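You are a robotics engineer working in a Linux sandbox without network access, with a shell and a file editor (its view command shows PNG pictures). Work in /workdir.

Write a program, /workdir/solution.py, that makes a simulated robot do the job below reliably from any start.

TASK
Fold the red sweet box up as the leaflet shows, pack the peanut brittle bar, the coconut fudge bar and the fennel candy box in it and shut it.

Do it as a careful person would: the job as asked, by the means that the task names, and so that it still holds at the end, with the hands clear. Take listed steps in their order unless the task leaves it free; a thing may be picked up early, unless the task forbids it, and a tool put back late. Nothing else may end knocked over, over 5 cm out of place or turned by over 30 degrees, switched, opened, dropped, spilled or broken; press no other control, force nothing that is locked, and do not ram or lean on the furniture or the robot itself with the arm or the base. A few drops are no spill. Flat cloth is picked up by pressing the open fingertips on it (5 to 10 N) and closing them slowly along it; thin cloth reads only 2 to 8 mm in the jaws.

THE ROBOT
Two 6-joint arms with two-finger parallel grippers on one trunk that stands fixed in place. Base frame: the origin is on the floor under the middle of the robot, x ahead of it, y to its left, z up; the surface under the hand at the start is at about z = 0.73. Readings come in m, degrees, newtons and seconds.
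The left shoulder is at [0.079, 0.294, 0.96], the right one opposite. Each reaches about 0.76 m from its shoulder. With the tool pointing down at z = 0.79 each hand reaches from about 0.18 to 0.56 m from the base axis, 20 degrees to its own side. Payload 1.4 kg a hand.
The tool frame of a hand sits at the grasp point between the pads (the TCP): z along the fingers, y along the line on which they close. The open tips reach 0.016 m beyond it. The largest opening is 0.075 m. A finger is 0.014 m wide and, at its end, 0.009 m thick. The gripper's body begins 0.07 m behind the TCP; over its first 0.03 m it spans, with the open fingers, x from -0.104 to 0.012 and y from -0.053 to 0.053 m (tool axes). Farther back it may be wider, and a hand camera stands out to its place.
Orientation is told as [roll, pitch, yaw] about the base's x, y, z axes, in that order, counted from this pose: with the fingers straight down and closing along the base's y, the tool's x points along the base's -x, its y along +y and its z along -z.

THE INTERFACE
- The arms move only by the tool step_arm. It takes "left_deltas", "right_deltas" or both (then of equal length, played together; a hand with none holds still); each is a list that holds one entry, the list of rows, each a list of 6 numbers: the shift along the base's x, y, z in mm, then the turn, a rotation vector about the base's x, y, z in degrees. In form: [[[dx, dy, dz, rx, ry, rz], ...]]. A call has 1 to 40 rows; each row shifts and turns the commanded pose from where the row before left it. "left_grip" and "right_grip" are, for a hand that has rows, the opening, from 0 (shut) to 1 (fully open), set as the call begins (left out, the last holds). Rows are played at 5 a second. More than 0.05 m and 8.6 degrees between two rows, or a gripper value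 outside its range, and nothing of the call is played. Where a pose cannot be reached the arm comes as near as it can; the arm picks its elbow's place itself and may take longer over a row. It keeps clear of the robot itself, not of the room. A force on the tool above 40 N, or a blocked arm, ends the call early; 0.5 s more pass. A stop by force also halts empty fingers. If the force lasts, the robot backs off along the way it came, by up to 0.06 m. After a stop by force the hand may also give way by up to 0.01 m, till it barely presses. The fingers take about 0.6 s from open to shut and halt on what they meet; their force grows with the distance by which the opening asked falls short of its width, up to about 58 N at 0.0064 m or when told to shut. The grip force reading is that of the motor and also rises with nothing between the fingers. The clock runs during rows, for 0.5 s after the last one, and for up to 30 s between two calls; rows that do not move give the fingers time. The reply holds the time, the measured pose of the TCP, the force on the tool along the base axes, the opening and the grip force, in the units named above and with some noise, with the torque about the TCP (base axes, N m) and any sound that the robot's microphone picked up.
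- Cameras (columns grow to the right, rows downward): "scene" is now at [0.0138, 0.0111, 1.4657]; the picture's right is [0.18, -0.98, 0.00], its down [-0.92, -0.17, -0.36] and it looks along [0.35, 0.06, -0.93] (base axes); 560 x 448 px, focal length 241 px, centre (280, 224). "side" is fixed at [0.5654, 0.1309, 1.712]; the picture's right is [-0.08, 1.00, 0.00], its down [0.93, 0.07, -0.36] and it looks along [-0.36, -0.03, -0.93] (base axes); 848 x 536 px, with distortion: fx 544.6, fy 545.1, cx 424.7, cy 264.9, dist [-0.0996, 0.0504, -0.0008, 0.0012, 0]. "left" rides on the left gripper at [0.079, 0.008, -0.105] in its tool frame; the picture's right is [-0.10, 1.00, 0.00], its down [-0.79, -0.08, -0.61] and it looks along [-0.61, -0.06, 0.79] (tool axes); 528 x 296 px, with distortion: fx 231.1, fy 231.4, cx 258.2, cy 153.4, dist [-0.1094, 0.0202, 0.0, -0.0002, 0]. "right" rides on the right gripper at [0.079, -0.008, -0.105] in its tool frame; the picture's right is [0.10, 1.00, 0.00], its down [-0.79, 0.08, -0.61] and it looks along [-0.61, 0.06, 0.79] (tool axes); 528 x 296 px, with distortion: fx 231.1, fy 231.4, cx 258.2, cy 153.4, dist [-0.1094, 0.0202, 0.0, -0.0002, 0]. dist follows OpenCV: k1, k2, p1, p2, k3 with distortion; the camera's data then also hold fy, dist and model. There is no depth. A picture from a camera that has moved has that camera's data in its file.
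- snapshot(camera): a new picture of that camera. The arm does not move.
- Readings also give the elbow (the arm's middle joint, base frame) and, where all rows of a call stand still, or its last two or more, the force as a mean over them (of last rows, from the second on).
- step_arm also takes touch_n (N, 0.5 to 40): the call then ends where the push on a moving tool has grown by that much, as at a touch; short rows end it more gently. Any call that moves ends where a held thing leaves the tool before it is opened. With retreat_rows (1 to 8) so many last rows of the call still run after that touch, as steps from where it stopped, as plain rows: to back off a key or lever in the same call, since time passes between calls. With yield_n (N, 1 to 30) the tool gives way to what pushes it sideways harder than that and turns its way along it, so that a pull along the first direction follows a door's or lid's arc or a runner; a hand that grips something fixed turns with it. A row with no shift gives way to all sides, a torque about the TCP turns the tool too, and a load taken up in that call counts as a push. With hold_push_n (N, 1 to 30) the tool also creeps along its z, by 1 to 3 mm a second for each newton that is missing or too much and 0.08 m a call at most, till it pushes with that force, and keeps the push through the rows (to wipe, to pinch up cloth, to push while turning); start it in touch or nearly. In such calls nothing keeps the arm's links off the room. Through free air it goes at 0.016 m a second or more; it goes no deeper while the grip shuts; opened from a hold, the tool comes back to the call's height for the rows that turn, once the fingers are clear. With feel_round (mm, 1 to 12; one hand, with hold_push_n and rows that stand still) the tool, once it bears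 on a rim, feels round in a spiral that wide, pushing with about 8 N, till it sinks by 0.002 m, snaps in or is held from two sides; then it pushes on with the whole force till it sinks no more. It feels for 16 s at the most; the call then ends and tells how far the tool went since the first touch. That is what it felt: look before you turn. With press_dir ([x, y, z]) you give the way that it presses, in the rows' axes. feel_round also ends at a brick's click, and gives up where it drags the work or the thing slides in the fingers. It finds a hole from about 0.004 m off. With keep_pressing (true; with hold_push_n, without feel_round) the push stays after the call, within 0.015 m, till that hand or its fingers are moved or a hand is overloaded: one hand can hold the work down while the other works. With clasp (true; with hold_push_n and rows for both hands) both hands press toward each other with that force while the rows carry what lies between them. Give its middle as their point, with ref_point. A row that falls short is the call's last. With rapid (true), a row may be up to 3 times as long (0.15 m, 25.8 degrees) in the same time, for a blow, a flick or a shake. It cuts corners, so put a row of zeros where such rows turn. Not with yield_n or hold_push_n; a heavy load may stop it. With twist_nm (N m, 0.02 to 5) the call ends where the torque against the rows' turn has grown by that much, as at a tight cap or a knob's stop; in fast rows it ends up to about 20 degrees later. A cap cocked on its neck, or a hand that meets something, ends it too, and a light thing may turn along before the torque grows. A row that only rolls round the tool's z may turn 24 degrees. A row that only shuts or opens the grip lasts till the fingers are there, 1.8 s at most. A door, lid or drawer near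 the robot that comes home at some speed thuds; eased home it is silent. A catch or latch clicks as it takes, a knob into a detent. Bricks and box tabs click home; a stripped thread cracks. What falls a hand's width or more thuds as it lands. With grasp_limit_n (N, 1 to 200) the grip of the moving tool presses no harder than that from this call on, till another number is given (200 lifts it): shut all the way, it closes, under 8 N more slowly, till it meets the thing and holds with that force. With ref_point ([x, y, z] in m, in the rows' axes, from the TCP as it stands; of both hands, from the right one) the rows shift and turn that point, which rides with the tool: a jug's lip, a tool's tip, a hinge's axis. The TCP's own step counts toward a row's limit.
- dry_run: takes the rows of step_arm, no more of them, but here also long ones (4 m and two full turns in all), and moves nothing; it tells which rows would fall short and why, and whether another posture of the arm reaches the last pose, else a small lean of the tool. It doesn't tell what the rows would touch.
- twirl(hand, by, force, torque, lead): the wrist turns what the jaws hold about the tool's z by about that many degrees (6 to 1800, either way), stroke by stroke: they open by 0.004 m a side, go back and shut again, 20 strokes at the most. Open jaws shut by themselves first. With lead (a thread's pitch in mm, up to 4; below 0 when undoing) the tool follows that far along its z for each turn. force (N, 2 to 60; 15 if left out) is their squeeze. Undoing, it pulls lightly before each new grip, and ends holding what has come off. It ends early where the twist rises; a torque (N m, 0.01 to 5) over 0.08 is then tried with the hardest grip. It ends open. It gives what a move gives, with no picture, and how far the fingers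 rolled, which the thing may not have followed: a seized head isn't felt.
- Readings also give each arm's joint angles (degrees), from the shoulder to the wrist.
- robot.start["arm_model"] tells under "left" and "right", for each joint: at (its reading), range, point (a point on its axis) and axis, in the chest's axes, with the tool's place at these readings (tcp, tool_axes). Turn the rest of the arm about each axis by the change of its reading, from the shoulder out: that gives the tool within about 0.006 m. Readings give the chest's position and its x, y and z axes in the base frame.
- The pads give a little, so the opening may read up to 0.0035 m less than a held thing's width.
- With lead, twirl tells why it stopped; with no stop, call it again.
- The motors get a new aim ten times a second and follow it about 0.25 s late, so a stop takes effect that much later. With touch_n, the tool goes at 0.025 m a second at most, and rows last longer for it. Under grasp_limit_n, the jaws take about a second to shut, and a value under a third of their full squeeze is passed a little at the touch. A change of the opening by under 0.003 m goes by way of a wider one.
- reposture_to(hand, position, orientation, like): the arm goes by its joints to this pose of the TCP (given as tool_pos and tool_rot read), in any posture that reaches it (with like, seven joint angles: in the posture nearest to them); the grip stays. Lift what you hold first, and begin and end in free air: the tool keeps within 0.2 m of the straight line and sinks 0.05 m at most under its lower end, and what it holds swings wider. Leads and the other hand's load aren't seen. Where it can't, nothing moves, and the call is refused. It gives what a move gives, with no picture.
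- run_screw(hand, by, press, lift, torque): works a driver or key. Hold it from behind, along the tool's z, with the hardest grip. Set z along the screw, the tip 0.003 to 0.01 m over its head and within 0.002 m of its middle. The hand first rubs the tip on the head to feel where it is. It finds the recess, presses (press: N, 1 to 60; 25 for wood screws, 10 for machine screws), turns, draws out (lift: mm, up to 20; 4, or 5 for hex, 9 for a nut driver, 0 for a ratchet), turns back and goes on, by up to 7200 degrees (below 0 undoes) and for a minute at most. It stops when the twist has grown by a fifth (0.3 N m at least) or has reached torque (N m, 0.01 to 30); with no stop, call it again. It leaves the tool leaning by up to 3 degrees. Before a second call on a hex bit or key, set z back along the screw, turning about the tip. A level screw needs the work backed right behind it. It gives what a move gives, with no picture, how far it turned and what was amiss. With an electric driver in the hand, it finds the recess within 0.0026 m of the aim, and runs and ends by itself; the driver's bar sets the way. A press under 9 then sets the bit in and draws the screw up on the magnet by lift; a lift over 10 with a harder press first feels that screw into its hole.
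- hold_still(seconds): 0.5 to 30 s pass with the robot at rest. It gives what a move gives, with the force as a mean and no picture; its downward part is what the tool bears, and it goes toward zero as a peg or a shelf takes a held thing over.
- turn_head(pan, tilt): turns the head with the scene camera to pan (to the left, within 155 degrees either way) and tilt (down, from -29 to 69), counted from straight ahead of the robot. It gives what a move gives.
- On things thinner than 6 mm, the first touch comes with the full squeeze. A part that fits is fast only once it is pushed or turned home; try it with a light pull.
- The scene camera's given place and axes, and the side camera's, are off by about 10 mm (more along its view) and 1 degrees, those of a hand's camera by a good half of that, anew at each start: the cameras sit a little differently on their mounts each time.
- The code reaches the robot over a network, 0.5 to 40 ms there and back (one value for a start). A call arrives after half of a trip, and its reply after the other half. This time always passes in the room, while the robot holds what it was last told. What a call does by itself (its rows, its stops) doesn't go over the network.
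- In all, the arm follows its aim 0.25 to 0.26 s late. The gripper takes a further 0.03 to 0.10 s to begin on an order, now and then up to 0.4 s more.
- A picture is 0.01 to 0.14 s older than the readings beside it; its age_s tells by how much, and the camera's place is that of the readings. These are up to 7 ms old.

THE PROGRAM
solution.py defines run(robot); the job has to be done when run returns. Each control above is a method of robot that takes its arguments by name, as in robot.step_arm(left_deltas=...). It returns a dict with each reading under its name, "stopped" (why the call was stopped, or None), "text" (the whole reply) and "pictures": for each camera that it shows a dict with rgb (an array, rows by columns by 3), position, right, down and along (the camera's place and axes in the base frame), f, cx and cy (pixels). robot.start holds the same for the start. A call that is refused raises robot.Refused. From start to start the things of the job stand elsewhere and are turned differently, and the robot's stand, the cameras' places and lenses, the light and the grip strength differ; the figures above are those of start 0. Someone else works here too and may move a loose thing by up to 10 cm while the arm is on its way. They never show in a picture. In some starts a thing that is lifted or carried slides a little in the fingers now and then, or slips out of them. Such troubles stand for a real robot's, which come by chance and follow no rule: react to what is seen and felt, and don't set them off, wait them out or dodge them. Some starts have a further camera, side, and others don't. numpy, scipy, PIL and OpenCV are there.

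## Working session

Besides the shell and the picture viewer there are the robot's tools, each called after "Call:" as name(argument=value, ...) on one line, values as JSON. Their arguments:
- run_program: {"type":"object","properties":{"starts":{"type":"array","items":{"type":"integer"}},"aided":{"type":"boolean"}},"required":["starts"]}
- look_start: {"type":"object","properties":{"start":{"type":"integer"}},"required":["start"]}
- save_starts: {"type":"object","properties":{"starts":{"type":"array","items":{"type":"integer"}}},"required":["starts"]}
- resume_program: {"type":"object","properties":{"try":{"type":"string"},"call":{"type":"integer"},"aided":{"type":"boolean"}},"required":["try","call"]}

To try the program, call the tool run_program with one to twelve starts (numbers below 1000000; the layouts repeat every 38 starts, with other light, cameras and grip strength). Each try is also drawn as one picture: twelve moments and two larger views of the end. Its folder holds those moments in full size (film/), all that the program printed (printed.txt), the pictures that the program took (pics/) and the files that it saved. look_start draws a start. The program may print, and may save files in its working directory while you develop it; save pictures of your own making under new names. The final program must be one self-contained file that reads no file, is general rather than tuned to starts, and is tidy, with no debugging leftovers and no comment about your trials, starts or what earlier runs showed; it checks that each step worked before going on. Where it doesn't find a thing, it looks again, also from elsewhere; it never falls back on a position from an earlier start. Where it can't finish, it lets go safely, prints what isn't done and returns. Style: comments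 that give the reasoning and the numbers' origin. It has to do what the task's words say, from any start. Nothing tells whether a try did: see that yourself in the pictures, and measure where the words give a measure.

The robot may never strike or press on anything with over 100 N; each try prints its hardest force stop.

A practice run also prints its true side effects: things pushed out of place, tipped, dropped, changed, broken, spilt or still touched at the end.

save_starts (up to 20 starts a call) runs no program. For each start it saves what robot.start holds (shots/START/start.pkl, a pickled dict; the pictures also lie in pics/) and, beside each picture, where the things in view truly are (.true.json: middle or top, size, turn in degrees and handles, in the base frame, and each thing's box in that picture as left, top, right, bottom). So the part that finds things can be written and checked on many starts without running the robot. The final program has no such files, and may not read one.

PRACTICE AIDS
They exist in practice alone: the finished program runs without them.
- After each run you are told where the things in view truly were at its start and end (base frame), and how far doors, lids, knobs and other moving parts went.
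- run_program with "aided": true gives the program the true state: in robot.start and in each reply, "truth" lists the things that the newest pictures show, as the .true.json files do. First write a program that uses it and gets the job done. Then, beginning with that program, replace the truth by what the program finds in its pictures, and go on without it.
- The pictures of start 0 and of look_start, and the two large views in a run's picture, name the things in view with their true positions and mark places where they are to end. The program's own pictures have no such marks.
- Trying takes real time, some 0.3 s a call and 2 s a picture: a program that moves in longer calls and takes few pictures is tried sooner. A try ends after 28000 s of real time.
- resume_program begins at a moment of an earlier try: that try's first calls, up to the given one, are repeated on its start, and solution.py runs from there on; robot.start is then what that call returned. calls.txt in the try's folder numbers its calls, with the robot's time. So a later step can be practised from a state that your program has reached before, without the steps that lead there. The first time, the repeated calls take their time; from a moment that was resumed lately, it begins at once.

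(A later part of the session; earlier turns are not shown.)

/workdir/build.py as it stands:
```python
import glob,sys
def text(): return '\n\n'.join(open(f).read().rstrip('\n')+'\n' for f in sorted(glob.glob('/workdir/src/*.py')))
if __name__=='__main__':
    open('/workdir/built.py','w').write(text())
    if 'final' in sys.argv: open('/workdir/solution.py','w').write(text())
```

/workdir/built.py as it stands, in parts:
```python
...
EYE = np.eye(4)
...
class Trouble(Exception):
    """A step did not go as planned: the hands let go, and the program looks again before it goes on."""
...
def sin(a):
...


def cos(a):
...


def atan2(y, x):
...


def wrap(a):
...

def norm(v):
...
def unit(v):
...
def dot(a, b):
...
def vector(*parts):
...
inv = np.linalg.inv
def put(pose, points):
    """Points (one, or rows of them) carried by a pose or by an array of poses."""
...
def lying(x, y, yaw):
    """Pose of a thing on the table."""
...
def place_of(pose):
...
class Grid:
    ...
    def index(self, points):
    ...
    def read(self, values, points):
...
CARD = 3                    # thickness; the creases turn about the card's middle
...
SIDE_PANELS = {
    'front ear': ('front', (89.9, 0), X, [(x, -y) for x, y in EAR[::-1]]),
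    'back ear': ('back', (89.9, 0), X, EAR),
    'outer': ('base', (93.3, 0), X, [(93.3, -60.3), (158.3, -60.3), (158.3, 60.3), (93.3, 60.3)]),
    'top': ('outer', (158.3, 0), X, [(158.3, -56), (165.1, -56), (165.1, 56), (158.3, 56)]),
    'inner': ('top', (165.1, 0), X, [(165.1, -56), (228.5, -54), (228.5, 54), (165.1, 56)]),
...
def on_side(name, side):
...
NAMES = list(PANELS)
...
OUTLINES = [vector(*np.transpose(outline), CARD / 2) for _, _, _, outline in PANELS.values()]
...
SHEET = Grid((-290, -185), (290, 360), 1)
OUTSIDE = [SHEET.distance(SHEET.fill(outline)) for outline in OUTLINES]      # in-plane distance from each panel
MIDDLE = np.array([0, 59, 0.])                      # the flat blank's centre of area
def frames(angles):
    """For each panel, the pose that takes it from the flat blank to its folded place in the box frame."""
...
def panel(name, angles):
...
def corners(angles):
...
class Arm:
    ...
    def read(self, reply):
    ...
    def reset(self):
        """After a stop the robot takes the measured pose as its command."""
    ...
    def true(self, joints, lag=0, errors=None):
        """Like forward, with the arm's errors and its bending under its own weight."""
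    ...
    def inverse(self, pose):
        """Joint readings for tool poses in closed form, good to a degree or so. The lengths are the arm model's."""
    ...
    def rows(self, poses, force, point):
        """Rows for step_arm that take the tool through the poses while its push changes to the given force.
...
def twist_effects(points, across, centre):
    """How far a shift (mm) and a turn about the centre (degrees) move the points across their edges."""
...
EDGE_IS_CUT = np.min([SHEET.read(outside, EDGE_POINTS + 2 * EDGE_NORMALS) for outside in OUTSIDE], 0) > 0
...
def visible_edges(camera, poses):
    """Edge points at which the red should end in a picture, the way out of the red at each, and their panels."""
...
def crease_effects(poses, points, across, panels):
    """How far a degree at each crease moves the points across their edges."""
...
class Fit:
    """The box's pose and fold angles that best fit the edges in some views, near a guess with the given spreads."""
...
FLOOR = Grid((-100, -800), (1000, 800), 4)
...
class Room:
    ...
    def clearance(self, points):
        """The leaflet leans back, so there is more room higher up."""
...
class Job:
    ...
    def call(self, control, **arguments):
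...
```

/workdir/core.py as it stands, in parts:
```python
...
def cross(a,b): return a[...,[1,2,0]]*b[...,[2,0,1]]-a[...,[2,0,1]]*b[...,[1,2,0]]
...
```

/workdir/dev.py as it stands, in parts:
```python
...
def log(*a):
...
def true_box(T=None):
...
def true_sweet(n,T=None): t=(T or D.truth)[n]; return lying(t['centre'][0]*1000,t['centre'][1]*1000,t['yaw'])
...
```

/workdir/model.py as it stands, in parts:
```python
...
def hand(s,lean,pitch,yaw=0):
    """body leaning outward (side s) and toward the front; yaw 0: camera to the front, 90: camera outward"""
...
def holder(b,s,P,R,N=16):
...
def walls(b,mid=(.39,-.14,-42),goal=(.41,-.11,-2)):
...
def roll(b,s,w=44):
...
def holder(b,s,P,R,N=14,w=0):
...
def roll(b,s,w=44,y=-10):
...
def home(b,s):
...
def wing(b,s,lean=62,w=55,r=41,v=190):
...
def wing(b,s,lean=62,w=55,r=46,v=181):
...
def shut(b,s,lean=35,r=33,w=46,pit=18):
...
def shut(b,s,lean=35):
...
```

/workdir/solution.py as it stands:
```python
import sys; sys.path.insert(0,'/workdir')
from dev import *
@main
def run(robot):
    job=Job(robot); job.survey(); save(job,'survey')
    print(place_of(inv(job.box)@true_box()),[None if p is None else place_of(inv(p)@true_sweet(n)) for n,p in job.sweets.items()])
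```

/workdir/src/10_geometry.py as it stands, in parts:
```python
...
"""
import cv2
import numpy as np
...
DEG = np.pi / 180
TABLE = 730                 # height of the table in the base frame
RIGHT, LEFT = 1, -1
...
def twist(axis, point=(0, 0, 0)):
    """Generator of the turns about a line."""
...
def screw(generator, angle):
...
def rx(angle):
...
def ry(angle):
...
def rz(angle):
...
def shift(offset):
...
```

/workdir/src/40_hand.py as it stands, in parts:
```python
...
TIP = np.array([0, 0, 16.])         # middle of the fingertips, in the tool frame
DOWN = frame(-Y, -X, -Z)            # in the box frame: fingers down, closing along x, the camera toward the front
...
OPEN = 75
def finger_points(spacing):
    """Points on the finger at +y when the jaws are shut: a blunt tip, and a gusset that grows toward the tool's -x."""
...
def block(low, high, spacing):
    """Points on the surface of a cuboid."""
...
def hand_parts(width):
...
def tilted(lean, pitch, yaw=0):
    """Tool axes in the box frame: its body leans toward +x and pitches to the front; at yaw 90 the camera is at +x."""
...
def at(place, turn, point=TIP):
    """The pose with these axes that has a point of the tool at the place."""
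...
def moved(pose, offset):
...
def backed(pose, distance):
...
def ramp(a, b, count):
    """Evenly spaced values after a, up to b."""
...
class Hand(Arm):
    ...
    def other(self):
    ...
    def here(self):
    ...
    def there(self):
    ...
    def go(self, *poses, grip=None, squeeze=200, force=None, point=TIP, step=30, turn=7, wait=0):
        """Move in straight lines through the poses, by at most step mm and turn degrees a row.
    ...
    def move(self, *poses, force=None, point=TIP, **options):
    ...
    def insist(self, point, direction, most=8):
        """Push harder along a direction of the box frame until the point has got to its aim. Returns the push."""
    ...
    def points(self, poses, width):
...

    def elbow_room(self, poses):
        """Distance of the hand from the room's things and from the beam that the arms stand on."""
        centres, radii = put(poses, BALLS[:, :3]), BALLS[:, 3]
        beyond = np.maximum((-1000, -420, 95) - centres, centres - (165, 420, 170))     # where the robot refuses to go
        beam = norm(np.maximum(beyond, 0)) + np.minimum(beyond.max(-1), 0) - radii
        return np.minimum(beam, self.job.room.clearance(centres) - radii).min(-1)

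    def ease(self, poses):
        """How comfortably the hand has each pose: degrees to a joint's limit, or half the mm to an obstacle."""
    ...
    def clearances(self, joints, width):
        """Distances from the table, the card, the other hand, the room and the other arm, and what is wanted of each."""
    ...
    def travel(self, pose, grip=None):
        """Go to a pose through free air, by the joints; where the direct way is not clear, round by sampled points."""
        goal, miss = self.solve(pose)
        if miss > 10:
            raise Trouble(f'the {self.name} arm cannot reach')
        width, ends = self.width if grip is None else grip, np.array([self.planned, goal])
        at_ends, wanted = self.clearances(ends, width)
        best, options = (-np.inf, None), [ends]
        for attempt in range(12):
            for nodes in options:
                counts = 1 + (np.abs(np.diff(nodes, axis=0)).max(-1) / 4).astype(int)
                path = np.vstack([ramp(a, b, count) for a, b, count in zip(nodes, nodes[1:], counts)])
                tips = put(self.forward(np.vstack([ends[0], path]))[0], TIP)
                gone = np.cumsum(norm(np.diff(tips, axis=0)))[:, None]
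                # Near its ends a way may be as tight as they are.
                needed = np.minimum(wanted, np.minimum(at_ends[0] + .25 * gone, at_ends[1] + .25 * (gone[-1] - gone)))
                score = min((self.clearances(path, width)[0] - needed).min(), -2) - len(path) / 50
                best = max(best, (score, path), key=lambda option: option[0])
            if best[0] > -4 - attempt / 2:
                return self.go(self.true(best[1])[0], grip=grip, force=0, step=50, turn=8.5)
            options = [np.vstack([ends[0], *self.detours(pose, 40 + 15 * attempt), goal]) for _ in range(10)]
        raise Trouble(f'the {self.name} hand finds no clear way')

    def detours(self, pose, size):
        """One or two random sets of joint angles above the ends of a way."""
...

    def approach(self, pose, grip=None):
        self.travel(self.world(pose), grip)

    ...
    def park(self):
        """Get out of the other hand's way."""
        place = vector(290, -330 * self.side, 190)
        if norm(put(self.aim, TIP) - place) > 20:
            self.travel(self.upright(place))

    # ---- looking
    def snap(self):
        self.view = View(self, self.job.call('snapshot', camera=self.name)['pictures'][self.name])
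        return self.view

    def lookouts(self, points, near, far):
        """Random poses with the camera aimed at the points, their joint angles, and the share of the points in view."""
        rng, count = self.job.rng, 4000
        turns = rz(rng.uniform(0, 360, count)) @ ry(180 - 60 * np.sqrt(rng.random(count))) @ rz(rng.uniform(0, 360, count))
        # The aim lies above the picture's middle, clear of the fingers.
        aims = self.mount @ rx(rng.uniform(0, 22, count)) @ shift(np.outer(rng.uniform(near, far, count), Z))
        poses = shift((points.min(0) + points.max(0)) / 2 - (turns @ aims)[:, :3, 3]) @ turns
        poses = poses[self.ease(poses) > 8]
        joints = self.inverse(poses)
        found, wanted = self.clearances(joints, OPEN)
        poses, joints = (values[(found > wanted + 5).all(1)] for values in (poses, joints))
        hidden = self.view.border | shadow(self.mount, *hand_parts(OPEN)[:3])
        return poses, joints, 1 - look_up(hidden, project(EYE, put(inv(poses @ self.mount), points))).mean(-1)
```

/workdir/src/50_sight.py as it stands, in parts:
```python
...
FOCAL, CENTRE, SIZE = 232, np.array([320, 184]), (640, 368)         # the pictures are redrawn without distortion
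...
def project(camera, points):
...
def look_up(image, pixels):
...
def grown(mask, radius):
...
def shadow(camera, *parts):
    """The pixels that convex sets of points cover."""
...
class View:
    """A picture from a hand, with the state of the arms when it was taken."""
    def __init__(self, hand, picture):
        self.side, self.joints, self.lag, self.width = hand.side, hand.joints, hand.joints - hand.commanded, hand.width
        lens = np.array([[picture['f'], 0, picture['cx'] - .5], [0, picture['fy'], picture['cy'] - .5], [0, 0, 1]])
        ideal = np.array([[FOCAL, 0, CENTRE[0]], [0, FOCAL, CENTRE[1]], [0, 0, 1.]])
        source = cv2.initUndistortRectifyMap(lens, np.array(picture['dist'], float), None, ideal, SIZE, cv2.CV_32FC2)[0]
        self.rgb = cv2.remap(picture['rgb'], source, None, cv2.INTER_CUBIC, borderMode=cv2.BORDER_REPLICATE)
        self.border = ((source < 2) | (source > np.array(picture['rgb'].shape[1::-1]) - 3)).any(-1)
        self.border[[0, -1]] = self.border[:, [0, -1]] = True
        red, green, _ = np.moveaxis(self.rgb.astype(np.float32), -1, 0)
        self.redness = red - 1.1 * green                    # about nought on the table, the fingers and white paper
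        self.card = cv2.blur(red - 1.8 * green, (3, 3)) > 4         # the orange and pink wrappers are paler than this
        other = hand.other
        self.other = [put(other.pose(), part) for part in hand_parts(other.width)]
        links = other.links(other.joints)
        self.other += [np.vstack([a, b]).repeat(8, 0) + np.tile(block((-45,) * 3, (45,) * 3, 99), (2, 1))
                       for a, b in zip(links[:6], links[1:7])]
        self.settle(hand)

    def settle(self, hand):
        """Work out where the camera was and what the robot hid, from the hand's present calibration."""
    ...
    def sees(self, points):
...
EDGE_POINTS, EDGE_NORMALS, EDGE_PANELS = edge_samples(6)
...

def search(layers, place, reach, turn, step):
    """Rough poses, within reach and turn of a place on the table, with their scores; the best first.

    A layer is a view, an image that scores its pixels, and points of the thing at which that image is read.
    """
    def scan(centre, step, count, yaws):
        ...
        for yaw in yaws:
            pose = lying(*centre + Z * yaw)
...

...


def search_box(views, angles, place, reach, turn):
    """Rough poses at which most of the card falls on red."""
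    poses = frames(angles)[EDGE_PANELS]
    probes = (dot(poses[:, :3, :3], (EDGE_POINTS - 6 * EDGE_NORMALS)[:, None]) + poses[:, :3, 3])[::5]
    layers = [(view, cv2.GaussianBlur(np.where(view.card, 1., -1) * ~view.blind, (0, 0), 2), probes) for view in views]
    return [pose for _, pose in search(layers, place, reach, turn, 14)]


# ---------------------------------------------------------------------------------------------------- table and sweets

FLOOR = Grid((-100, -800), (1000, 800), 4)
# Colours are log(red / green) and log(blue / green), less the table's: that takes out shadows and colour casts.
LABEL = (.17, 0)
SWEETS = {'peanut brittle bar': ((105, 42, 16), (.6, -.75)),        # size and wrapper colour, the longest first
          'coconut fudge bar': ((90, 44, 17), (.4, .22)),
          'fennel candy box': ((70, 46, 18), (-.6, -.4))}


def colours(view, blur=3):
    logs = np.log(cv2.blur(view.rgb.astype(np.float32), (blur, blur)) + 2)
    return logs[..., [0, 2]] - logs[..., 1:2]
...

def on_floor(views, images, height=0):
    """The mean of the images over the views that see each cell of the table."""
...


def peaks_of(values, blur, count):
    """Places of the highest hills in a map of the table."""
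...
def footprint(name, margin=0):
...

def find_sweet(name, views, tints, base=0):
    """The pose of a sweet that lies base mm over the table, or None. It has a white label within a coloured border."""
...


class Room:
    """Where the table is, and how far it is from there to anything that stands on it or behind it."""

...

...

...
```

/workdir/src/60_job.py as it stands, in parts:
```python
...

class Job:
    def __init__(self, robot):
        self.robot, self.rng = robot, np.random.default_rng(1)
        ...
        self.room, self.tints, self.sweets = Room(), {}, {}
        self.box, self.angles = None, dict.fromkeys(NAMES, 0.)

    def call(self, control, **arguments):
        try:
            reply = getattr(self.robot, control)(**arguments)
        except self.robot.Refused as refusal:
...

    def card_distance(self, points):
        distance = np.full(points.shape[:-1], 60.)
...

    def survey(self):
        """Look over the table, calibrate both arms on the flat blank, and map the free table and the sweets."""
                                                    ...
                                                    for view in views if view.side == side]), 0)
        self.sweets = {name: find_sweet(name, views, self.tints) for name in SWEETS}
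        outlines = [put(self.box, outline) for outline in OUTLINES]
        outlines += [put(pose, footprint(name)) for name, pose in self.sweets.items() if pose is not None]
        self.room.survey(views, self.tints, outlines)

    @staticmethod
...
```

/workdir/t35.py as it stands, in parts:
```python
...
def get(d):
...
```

```bash
cd /workdir
python3 - <<'E'
import re
p='src/40_hand.py'; s=open(p).read()
s=s.replace('''    def elbow_room(self, poses):''','''    def bulk(self):
        """The hand and the forearm where they are now, as convex sets of points."""
        links, cube = self.links(self.joints), block((-45,) * 3, (45,) * 3, 99)
        return ([put(self.pose(), part) for part in hand_parts(self.width)]
                + [np.vstack([a + cube, b + cube]) for a, b in zip(links[:6], links[1:7])])

    def elbow_room(self, poses):''')
s=s.replace('''        self.view = View(self, self.job.call('snapshot', camera=self.name)['pictures'][self.name])
        return self.view
''','''        view = View(self, self.job.call('snapshot', camera=self.name)['pictures'][self.name])
        self.blind = view.border | shadow(self.mount, *hand_parts(OPEN)[:3])
        return view
''')
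s=s.replace('''        hidden = self.view.border | shadow(self.mount, *hand_parts(OPEN)[:3])
        return poses, joints, 1 - look_up(hidden, project(EYE, put(inv(poses @ self.mount), points))).mean(-1)''','''        return poses, joints, 1 - look_up(self.blind, project(EYE, put(inv(poses @ self.mount), points))).mean(-1)''')
s=s.replace('''        poses = poses[self.ease(poses) > 8]
''','''        poses = poses[self.ease(poses) > 8][:300]
''')
s=s.replace('''    def approach(self, pose, grip=None):''','''    def retreat(self):
        """Let go of whatever the fingers touch, and draw them back."""
        self.holding, self.load = False, np.zeros((0, 3))
        self.go(force=0)
        self.go(grip=max(self.width + 10, 26), wait=3)
        for back, up in ((50, 15), (25, 40), (0, 50)):
            pose = moved(backed(self.aim, back), up * Z)
            if self.ease(pose) > min(self.ease(self.aim), 2):
                return self.go(pose, step=15)

    def approach(self, pose, grip=None):''')
s=s.replace('''                return self.go(self.true(best[1])[0], grip=grip, force=0, step=50, turn=8.5)
''','''                self.go(self.true(best[1])[0], grip=grip, force=0, step=50, turn=8.5)
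                if np.abs(self.joints - self.commanded).max() > 4:
                    raise Trouble(f'the {self.name} arm did not arrive')
                return
''')
open(p,'w').write(s)
p='src/50_sight.py'; s=open(p).read()
a=s.index("        other = hand.other\n"); b=s.index("        self.settle(hand)\n")
s=s[:a]+"        self.other = hand.other.bulk()\n"+s[b:]
a=s.index("# Colours are log(red"); b=s.index("def on_floor")
s=s[:a]+'''# Size and hue of the sweets, the longest first. Hue is the direction of the colour defined below.
SWEETS = {'peanut brittle bar': ((105, 42, 16), -52), 'coconut fudge bar': ((90, 44, 17), 22),
          'fennel candy box': ((70, 46, 18), -135)}


def colours(view, blur=3):
    """log(red / green) and log(blue / green): less the table's, that is free of shadows and colour casts."""
    logs = np.log(cv2.blur(view.rgb.astype(np.float32), (blur, blur)) + 2)
    return logs[..., [0, 2]] - logs[..., 1:2]


def wrapper(name, view, tint):
    """How much each pixel looks like a sweet's wrapper, from 0 to 1. Blur makes a colour paler but keeps its hue."""
    colour = colours(view) - tint
    hue = np.exp(-(wrap(atan2(colour[..., 1], colour[..., 0]) - SWEETS[name][1]) / 32) ** 4)
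    return (hue * np.clip(norm(colour) / .12 - 1.2, 0, 1) * ~grown(view.card, 2) * ~view.blind).astype(np.float32)


'''+s[b:]
a=s.index("def find_sweet"); b=s.index("class Room")
s=s[:a]+'''def sweet_distance(name, pose, points):
    size = np.array(SWEETS[name][0])
    return norm(np.maximum(np.abs(put(inv(pose), points) - Z * size / 2) - size / 2, 0))


def find_sweet(name, views, tints, base=0):
    """Scores and poses of what may be a sweet that lies base mm over the table; the best first.

    Its colour is looked for on a rim round the white label, and should end outside that.
    """
    length, width, height = SWEETS[name][0]
    images = [wrapper(name, view, tints[view.side]) for view in views]
    spots = vector(*np.mgrid[-.7:.71:.05, -.84:.85:.12], 0).reshape(-1, 3)
    label = (np.abs(spots[:, 0] + .145) < .27) & (np.abs(spots[:, 1]) < .35)
    rim, outside = (np.abs(spots).max(1) < .49) & ~label, np.abs(spots).max(1) > .54
    spots = spots * (length, width, 0) + Z * (base + height)
    found = []
    for peak in peaks_of(on_floor(views, images, base + height), 20, 3):
        around = peak + block((-45, -45, base), (45, 45, base + height), 30)
        usable = [i for i in np.argsort([norm(view.camera[:3, 3] - peak) for view in views])
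                  if views[i].sees(around).mean() > .75][:3]
        layers = [layer for i in usable for layer in ((views[i], images[i], spots[rim]),
                                                      (views[i], -images[i], spots[outside]),
                                                      (views[i], -images[i] / 8, spots[label]))]
        if layers:
            score, pose = search(layers, peak, 36, 180, 6)[0]
            found.append((score / len(usable), moved(pose, base * Z)))
    return sorted(found, key=lambda option: -option[0])


'''+s[b:]
open(p,'w').write(s)
E
python3 build.py; ls runs/087_start*/ | head -30; cat > t37.py <<'E'
from t35 import *
job,views=get(sys.argv[1]); G=job.box@inv(true_box())
for n in SWEETS:
    T=G@true_sweet(n); t=time.time()
    print(n,[(round(s,2),place_of(inv(T)@p)) for s,p in find_sweet(n,views,job.tints)],round(time.time()-t,1))
    for v in views:
        if v.sees(put(T,footprint(n))).all(): print('   ',v.n,round(norm(v.camera[:3,3]-T[:3,3])),[(round(s,2),place_of(inv(T)@p).round()) for s,p in find_sweet(n,[v],job.tints)])
E
python3 t37.py runs/088_start3
```

```text
runs/087_start0/:
calls.txt
film
film.png
log.txt
pics
printed.txt
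solution.py

runs/087_start14/:
calls.txt
film
film.png
log.txt
pics
printed.txt
solution.py

runs/087_start16/:
calls.txt
film
film.png
log.txt
pics
printed.txt
solution.py

runs/087_start28/:
calls.txt
film
peanut brittle bar [(np.float32(0.35), array([-751.31, -307.29,  -79.74])), (np.float32(0.31), array([-819.12, -456.03,   24.26])), (np.float32(0.12), array([619.27, 219.12,  78.26]))] 4.1
    8 526 [(np.float32(0.82), array([-4., -2.,  0.])), (np.float32(0.29), array([ 164.,  105., -164.]))]
    16 368 [(np.float32(0.77), array([-1.,  0.,  0.]))]
    18 407 [(np.float32(0.89), array([-0.,  2.,  0.])), (np.float32(0.52), array([464., 158., 130.]))]
    23 548 [(np.float32(0.51), array([-2., -0.,  0.])), (np.float32(0.51), array([ -57.,   -9., -164.]))]
    25 583 [(np.float32(0.65), array([-0.,  5.,  0.])), (np.float32(0.65), array([-2.,  5.,  0.]))]
coconut fudge bar [(np.float32(0.66), array([-0.94,  0.09, -0.74])), (np.float32(0.2), array([-39.48, 461.62, -96.74])), (np.float32(0.12), array([-171.88,  392.83,  111.26]))] 5.1
    4 421 [(np.float32(0.71), array([-1., -2., -1.])), (np.float32(0.41), array([ 133.,  360., -119.]))]
    8 694 [(np.float32(0.74), array([27., -4., -3.]))]
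    16 397 [(np.float32(0.68), array([-1., -3., -1.])), (np.float32(0.38), array([-38., 370.,  -7.])), (np.float32(0.35), array([ 79., 392., 167.]))]
    20 402 [(np.float32(0.67), array([-2.,  0., -1.])), (np.float32(0.41), array([-126.,  419.,   99.]))]
    23 745 [(np.float32(0.64), array([ 37., -10.,  -7.]))]
    49 591 [(np.float32(0.78), array([21.,  2.,  1.]))]
    55 612 [(np.float32(0.69), array([35., -5., -7.]))]
fennel candy box [(np.float32(0.31), array([14.06,  5.17, 91.26]))] 2.1
    2 471 [(np.float32(0.72), array([16.,  3., -1.]))]
    4 414 [(np.float32(0.51), array([ 2., -2.,  1.]))]
    6 582 [(np.float32(0.62), array([20.,  6., 11.]))]
    10 674 [(np.float32(0.7), array([26.,  3.,  5.]))]
    16 385 [(np.float32(0.45), array([ 3., -3.,  1.]))]
    18 434 [(np.float32(0.42), array([ 5., -3., -1.]))]
    20 429 [(np.float32(0.45), array([ 11.,  -8., -91.]))]
    23 622 [(np.float32(0.6), array([64., 37.,  1.]))]
    29 418 [(np.float32(0.64), array([61., 22., 19.]))]
    49 501 [(np.float32(0.48), array([17.,  3., 93.]))]
    55 499 [(np.float32(0.65), array([32.,  5., 13.]))]
```

```bash
cd /workdir; cat > t38.py <<'E'
from t35 import *
job,views=get(sys.argv[1]); G=job.box@inv(true_box()); rows=[]
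for n in SWEETS:
    T=G@true_sweet(n); H=SWEETS[n][0][2]; vs=sorted([v for v in views if v.sees(put(T,footprint(n))).all()],key=lambda v:norm(v.camera[:3,3]-T[:3,3]))[:4]; a=[];b=[]
    for v in vs:
        P=project(v.camera,put(T,footprint(n)+Z*H)); c=P.mean(0); M=np.array([[3,0,100-3*c[0]],[0,3,70-3*c[1]]])
        for L,im in ((a,v.rgb),(b,cv2.cvtColor((255*wrapper(n,v,job.tints[v.side])).astype(np.uint8),cv2.COLOR_GRAY2RGB))):
            o=cv2.warpAffine(im,M,(200,140)); cv2.polylines(o,[np.rint(P@M[:,:2].T+M[:,2]).astype(np.int32)],True,(0,0,255)); L.append(o)
    rows.append(np.hstack(a[:3]+b[:3]))
cv2.imwrite('v/a.png',np.vstack(rows)[...,::-1])
E
python3 t38.py runs/088_start3
```

```text
(no output)
```

View /workdir/v/a.png

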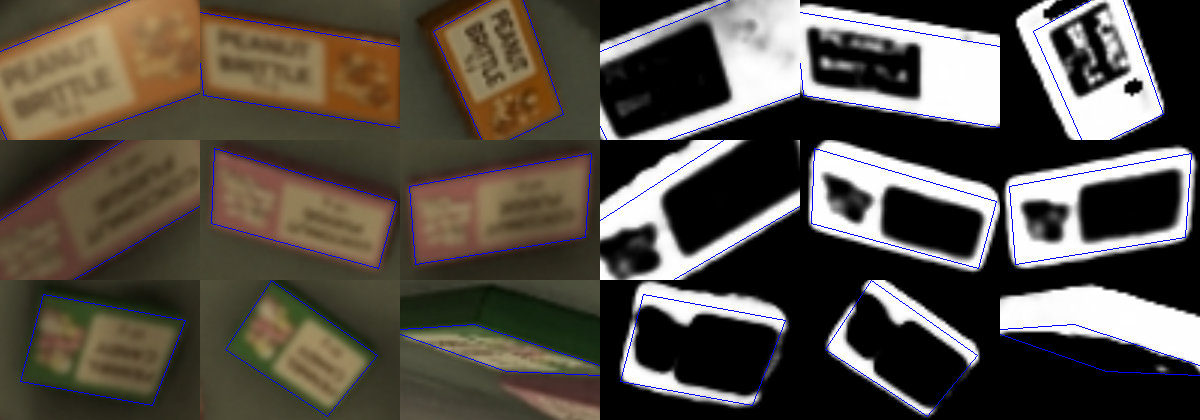

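```bash
cd /workdir; python3 - <<'E'
p='src/50_sight.py'; s=open(p).read()
a=s.index("def wrapper"); b=s.index("def on_floor")
s=s[:a]+'''def wrapper(name, view, tint):
    """The pixels that have the colour of a sweet's wrapper. Blur makes a colour paler, but keeps its hue."""
    colour = colours(view) - tint
    hue = wrap(atan2(colour[..., 1], colour[..., 0]) - SWEETS[name][1])
    return (np.abs(hue) < 32) & (norm(colour) > .2) & ~grown(view.card, 3) & ~view.blind


'''+s[b:]
a=s.index("def sweet_distance"); b=s.index("class Room")
s=s[:a]+'''def solid(name):
    return np.vstack([footprint(name), footprint(name) + Z * SWEETS[name][0][2]])


def sweet_distance(name, pose, points):
    size = np.array(SWEETS[name][0])
    return norm(np.maximum(np.abs(put(inv(pose), points) - Z * size / 2) - size / 2, 0))


def find_sweet(name, views, tints, base=0):
    """Where a sweet may lie, base mm over the table: pairs of a doubt in mm and a pose, the best first.

    The wrapper's colour runs round the label, so the hull of a patch of that colour is the sweet's silhouette.
    """
    (length, width, height), found = SWEETS[name][0], []
    ways = vector(cos(np.arange(0, 360, 10)), sin(np.arange(0, 360, 10))).T
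    for view in views:
        eye, patches = view.camera[:3, 3], grown(grown(wrapper(name, view, tints[view.side]), 3), -3)
        for outline in cv2.findContours(patches.astype(np.uint8), cv2.RETR_EXTERNAL, cv2.CHAIN_APPROX_SIMPLE)[0]:
            hull = cv2.convexHull(outline)[:, 0]
            rays = unit(np.c_[(hull - CENTRE) / FOCAL, np.ones(len(hull))]) @ view.camera[:3, :3].T
            if rays[:, 2].max() > -.3:                      # too slanting a sight
                continue
            spots = eye + rays * (base + height / 2 - eye[2]) / rays[:, 2:]
            centre, sides, yaw = cv2.minAreaRect(spots[:, :2].astype(np.float32))
            if not .6 < sides[0] * sides[1] / length / width < 3.5:
                continue
            pixel, extents = norm(spots.mean(0) - eye) / FOCAL, (hull @ ways).max(0)

            def misses(place):
                seen = project(view.camera, put(lying(*place), solid(name)) + base * Z)
                return pixel * ((seen @ ways).max(0) - extents)

            fit = min((least_squares(misses, (*centre, yaw + turn), loss='soft_l1', max_nfev=15) for turn in (0, 90)),
                      key=lambda fit: fit.cost)
            if np.abs(fit.fun).mean() < 2 + pixel:
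                found.append((np.abs(fit.fun).mean() + 2 * pixel, moved(lying(*fit.x), base * Z)))
    return sorted(found, key=lambda option: option[0])


'''+s[b:]
a=s.index("def search(layers"); b=s.index("# ---------------------------------------------------------------------------------------------------- table and sweets")
s=s[:a]+'''def search_box(views, angles, place, reach, turn):
    """Rough poses, within reach and turn of a place, at which most of the card falls on red; the best first."""
    poses = frames(angles)[EDGE_PANELS]
    probes = (dot(poses[:, :3, :3], (EDGE_POINTS - 6 * EDGE_NORMALS)[:, None]) + poses[:, :3, 3])[::5]
    images = [cv2.GaussianBlur(np.where(view.card, 1., -1) * ~view.blind, (0, 0), 2) for view in views]

    def scan(centre, step, count, yaws):
        offsets = step * vector(*np.mgrid[-count:count + 1, -count:count + 1], 0).reshape(-1, 3)
        for yaw in yaws:
            points = put(lying(*centre + Z * yaw), probes) + offsets[:, None]
            scores = sum(look_up(image, project(view.camera, points)).mean(1) for view, image in zip(views, images))
            yield scores.max(), *(centre + offsets[scores.argmax()] + Z * yaw)

    rough = np.array(list(scan(place, 14, int(reach / 14), np.arange(-turn, turn + 1, 8))))
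    peaks = rough[(rough[:, 0] >= np.roll(rough[:, 0], 1)) & (rough[:, 0] >= np.roll(rough[:, 0], -1))]
    fine = [max(scan(peak[1:], 3.5, 5, np.arange(-8, 9, 2))) for peak in peaks[np.argsort(-peaks[:, 0])[:4]]]
    return [lying(*place) for _, *place in sorted(fine, reverse=True)]


'''+s[b:]
open(p,'w').write(s)
E
python3 build.py; python3 t37.py runs/088_start3 | sed 's/np.float..//g; s/array//g'
```

```text
peanut brittle bar [((3.76), ([-0.18,  0.77, -0.35])), ((4.13), ([ -1.02,   0.58, 179.73])), ((5.45), ([ 0.4 ,  0.23, -0.37])), ((7.03), ([  1.7 ,   6.49, 178.04])), ((11.18), ([-790.76, -672.49,   68.83]))] 1.1
    8 526 [((5.45), ([ 0.,  0., -0.]))]
    16 368 [((3.76), ([-0.,  1., -0.]))]
    18 407 [((4.13), ([ -1.,   1., 180.]))]
    23 548 []
    25 583 [((7.03), ([  2.,   6., 178.]))]
coconut fudge bar [((4.39), ([  -0.78,    1.45, -179.74])), ((4.41), ([-0.89,  0.32,  1.02])), ((4.68), ([   0.07,    3.75, -179.33])), ((8.04), ([   0.3 ,    1.07, -179.02])), ((9.16), ([   1.97,   -0.12, -179.45])), ((14.91), ([-125.08,  395.46,  156.8 ]))] 0.8
    4 421 [((4.39), ([  -1.,    1., -180.]))]
    8 694 [((8.04), ([   0.,    1., -179.]))]
    16 397 [((4.41), ([-1.,  0.,  1.]))]
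    20 402 [((4.68), ([   0.,    4., -179.]))]
    23 745 []
    49 591 [((9.16), ([   2.,   -0., -179.]))]
    55 612 []
fennel candy box [((4.04), ([ -0.84,  -0.49, 179.28])), ((5.55), ([  -2.88,    0.1 , -179.67])), ((5.67), ([ -1.84,   2.27, 177.58])), ((6.29), ([  -3.35,   -2.05, -176.74])), ((6.36), ([  -3.36,   -2.21, -177.79])), ((6.77), ([  0.35,  -0.04, 179.79])), ((8.2), ([  -0.42,   -2.25, -179.57]))] 0.5
    2 471 [((5.55), ([  -3.,    0., -180.]))]
    4 414 []
    6 582 [((6.36), ([  -3.,   -2., -178.]))]
    10 674 [((8.2), ([  -0.,   -2., -180.]))]
    16 385 [((4.04), ([ -1.,  -0., 179.]))]
    18 434 []
    20 429 [((5.67), ([ -2.,   2., 178.]))]
    23 622 []
    29 418 []
    49 501 [((6.77), ([  0.,  -0., 180.]))]
    55 499 [((6.29), ([  -3.,   -2., -177.]))]
```

```bash
cd /workdir; python3 - <<'E'
p='src/60_job.py'; s=open(p).read()
s=s.replace('''        self.box, self.angles = None, dict.fromkeys(NAMES, 0.)
''','''        self.box, self.angles = None, dict.fromkeys(NAMES, 0.)
        self.changed = {}                   # creases worked on since the last look, with the angles that they had
        self.fresh = False                  # whether nothing has been touched since the last look
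        self.locked, self.packed = [], []   # sides whose tabs have clicked; sweets that are in the box
''')
s=s.replace('''        self.sweets = {name: find_sweet(name, views, self.tints) for name in SWEETS}
        outlines = [put(self.box, outline) for outline in OUTLINES]
        outlines += [put(pose, footprint(name)) for name, pose in self.sweets.items() if pose is not None]
        self.room.survey(views, self.tints, outlines)
''','''        for name in SWEETS:
            found = find_sweet(name, views, self.tints)
            self.sweets[name] = found[0][1] if found else None
            if not found or found[0][0] > 8:
                self.spot(name)
        self.room.survey(views, self.tints, [put(self.box, outline) for outline in OUTLINES]
                         + [put(pose, footprint(name)) for name, pose in self.sweets.items()])
        self.fresh = True
''')
s=s.replace('''    def card_distance(self, points):''','''    def wait(self, seconds):
        self.call('hold_still', seconds=seconds)

    def free_hands(self):
        return [hand for hand in self.hands.values() if not hand.holding]

    def let_go(self):
        for hand in self.hands.values():
            if hand.holding:
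                hand.retreat()

    def recover(self):
        """Get both hands clear after a trouble. Near each other the arms cut rows short unsaid, so they start afresh."""
        self.fresh = False
        for hand in sorted(self.hands.values(), key=lambda hand: hand.holding):
            for _ in range(2):
                try:
                    if hand.holding or hand.force.any() or (hand.clearances(hand.joints[None], hand.width)[0] < 20).any():
                        hand.retreat()
                    pose = hand.reported
                    self.call('reposture_to', hand=hand.name, position=((pose[:3, 3] + TABLE * Z) / 1000).tolist(),
                              orientation=Rotation.from_matrix((pose @ ry(180))[:3, :3]).as_euler('xyz', True).tolist())
                    hand.reset()
                    break
                except Trouble as trouble:
                    print('while backing off:', trouble)

    def card_distance(self, points):''')
s+='''
    # ---- following the box as it is folded

    def expect(self, angles):
        self.changed = {name: self.angles[name] for name in angles} | self.changed
        self.angles, self.fresh = self.angles | angles, False

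    def spreads(self):
        """How far each crease may be from where it is thought to be."""
        fixed = [on_side(name, side) for side in self.locked for name in SIDE_PANELS if name != 'wing']
        return np.array([15 if name in self.changed else 1 if name in fixed else 5 for name in NAMES])

    def best_lookout(self, hand, known):
        """The lookout that tells most about what is least known, and what would then be known (an inverse covariance)."""
        poses, joints, shares = hand.lookouts(put(self.box, corners(self.angles)), 190, 340)
        effort = np.abs(joints - hand.joints).max(1) / 100
        panels, other, options = self.box @ frames(self.angles), hand.other.bulk(), []
        wanted = np.r_[.7, .7, 9, 9, 9, .3, np.full(len(NAMES), 1.5)]
        for i in np.argsort(effort / 4 - shares)[:30]:
            camera = poses[i] @ hand.mount
            points, across, numbers = visible_edges(camera, panels)
            effects = np.c_[twist_effects(points, across, self.box[:3, 3]), crease_effects(panels, points, across, numbers)]
            effects /= 1 + norm(points - camera[:3, 3])[:, None] / FOCAL
            effects = effects[~look_up(hand.blind | shadow(camera, *other), project(camera, points))]
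            then = known + effects.T @ effects
            options.append((np.log1p(np.diag(inv(then)) / wanted ** 2).sum() + effort[i], i, then))
        if not options:
            raise Trouble(f'the {hand.name} hand cannot get a look at the box')
        _, i, known = min(options)
        return poses[i], known

    def look(self):
        """Measure the box's place and folds; with more pictures, and a wider search, until the fit is a good one."""
        if self.fresh:
            return
        hand = min(self.free_hands(), key=lambda hand: norm(put(inv(self.box) @ hand.aim, TIP)))
        hand.clear_way()
        known, views = np.diag(1 / np.r_[BOX_SPREAD, self.spreads()] ** 2), []
        for count in range(1, 6):
            pose, known = self.best_lookout(hand, known)
            hand.travel(pose, OPEN)
            views.append(hand.snap())
            fit = self.track(views) if count > 1 else None
            if fit:
                self.box, self.angles = lying(*place_of(fit.box)), fit.angles
                self.changed, self.fresh = {}, True
                return
        raise Trouble('the box does not look as it should')

    def track(self, views):
        fit = Fit(views, self.box, self.angles, BOX_SPREAD, self.spreads())
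        return fit if fit.share > .6 else None

    # ---- finding the sweets

    def look_at(self, place, hands):
        """A picture of a place on the table from close by and from well above."""
        options = []
        for hand in hands:
            poses, joints, shares = hand.lookouts(place + block((-70, -70, 0), (70, 70, 1), 50), 200, 340)
            sights = unit((poses @ hand.mount)[:, :3, 3] - place)
            options += zip(shares + sights[:, 2] - np.abs(joints - hand.joints).max(1) / 400, [hand] * len(poses), poses)
        if not options:
            return []
        _, hand, pose = max(options, key=lambda option: option[0])
        hand.clear_way()
        hand.travel(pose, OPEN)
        return [hand.snap()]

    def spot(self, name):
        """Find a sweet: where it was last seen, else in the box, else all over the table. Any find is looked at closely."""
        places = [self.box[:3, 3], *vector([350, 480, 330, 500, 330, 350, 480], [280, 130, 80, -80, 450, -280, 330], 0)]
        if self.sweets[name] is not None:
            places.insert(0, self.sweets[name][:3, 3])
        for _ in range(12):
            if places:
                place = places.pop(0)
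                found = find_sweet(name, self.look_at(place, self.free_hands()), self.tints)
                if found and found[0][0] < 6.5 and norm(found[0][1][:3, 3] - place) < 110:
                    self.sweets[name] = found[0][1]
                    return
                places[:0] = [pose[:3, 3] for _, pose in found[:1]]
        raise Trouble(f'the {name} is not to be seen')
'''
s=s.replace("class Job:\n","BOX_SPREAD = np.array([8, 8, .7, .4, .4, 4])        # how far a step may shift and turn the box unawares\n\n\nclass Job:\n")
open(p,'w').write(s)
p='src/40_hand.py'; s=open(p).read()
s=s.replace('''        place = vector(290, -330 * self.side, 190)
        if norm(put(self.aim, TIP) - place) > 20:
            self.travel(self.upright(place))
''','''        poses = self.upright(vector(*np.meshgrid([290, 250, 330], -self.side * np.array([340, 300, 260]), 215)).reshape(-1, 3))
        found, wanted = self.clearances(self.inverse(poses), OPEN)
        pose = poses[np.minimum((found - wanted).min(1), 0).argmax()]
        if norm(put(self.aim, TIP) - put(pose, TIP)) > 20:
            self.travel(pose)

    def clear_way(self):
        if not self.other.holding:
            self.other.park()
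''')
open(p,'w').write(s)
E
cat > src/70_place.py <<'E'
# ---------------------------------------------------------------------------------------------------- moving the box

def pinch(name, angles, spot, turn, point=TIP):
    """The pose that pinches a panel; the spot and the tool's axes are given as on the flat blank."""
    return panel(name, angles) @ at((*spot, CARD / 2), turn, point)


def front_grip(angle=90):
    """The grip that holds and carries the box: on its front wall, leaning away from the other hand."""
    return pinch('front', {'front': angle}, (46, -102.5), rx(90) @ tilted(45, 0, 90))


PLACES = vector(*np.mgrid[270:560:15, -280:281:20, -204:25:6]).reshape(-1, 3)
AMPLE = 12                  # degrees of ease beyond which one place for the box is as good as another


def rate(job, places, needs):
    """How well each place of the box (x, y, yaw) suits the poses that the hands need, as their least ease."""
    boxes = lying(*places.T)
    ease = np.minimum(FLOOR.read(job.room.table, put(boxes, OUTLINES[0])).min(-1), 2 * AMPLE) / 2
    ease = np.minimum(ease, job.room.clearance(put(boxes, corners(job.angles))).min(-1) / 3)
    for hand, poses in needs.items():
        for pose in poses:
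            left = ease > -8
            world = hand.world(pose, boxes[left])
            ease[left] = np.minimum(ease[left], hand.ease(world))
            if put(pose, TIP)[2] < 5:                       # these fingertips have to stand on the table
                ease[left] = np.minimum(ease[left], FLOOR.read(job.room.table, put(world, TIP)) / 3)
    if len(needs) == 2:
        left = ease > -8
        one, other = ([hand.links(hand.inverse(hand.world(pose, boxes[left])))[:, ::2] for pose in poses]
                      for hand, poses in needs.items())
        gap = np.min([norm(a[:, :, None] - b[:, None]).min((1, 2)) for a in one for b in other], 0)
        ease[left] = np.minimum(ease[left], (gap - 160) / 2)
    return ease


def effort(job, places):
    return norm(places[..., :2] - job.box[:2, 3]) / 100 + np.abs(wrap(places[..., 2] - place_of(job.box)[2])) / 30


def best_place(job, choices):
    """Among places and choices of needs, the pair that suits best. The box is not moved for a small gain."""
    places = np.vstack([place_of(job.box), PLACES])
    scores = np.array([rate(job, places, needs) for needs in choices]) - effort(job, places)
    scores[:, 0] += np.where(scores[:, 0] > 5, 4, 0)
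    choice, i = np.unravel_index(scores.argmax(), scores.shape)
    return places[i], choices[choice]


def way_to(job, place, count=12):
    change = place - place_of(job.box)
    return place_of(job.box) + np.outer(ramp(0, 1, count), (*change[:2], wrap(change[2])))


def carry(hand, places, force):
    """Slide the box over the table by the panel in the jaws."""
    boxes = lying(*places.T)
    hand.go(boxes @ inv(hand.job.box) @ hand.aim, force=force, step=18, turn=5)
    hand.job.box, hand.job.fresh = boxes[-1], False


def hold(hand):
    job = hand.job
    if hand.holding:
        return
    job.let_go()
    job.look()
    hand.clear_way()
    pose = front_grip(hand.angles['front'])
    hand.approach(moved(backed(pose, 50), 25 * Z), 34)
    job.fresh, hand.holding = False, True
    hand.move(backed(pose, 30), pose, step=15)
    hand.move(grip=0, wait=3)
    if not .8 < hand.width < 6:
        raise Trouble('the jaws missed the front wall')
    hand.move(front_grip(), force=5)
    job.angles['front'] = 90


def bring(job, place):
    """Carry the box to a place by its front wall, changing hands where one cannot go on."""
    for _ in range(3):
        if effort(job, place) < .15:
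            return
        way = np.vstack([place_of(job.box), way_to(job, place)])

        def reach(hand):
            ease = hand.ease(hand.world(front_grip(), lying(*way.T)))
            return np.cumprod(ease > 2).sum(), hand.holding, ease.min()

        hand = max(job.hands.values(), key=reach)
        count = reach(hand)[0]
        if count < 2:
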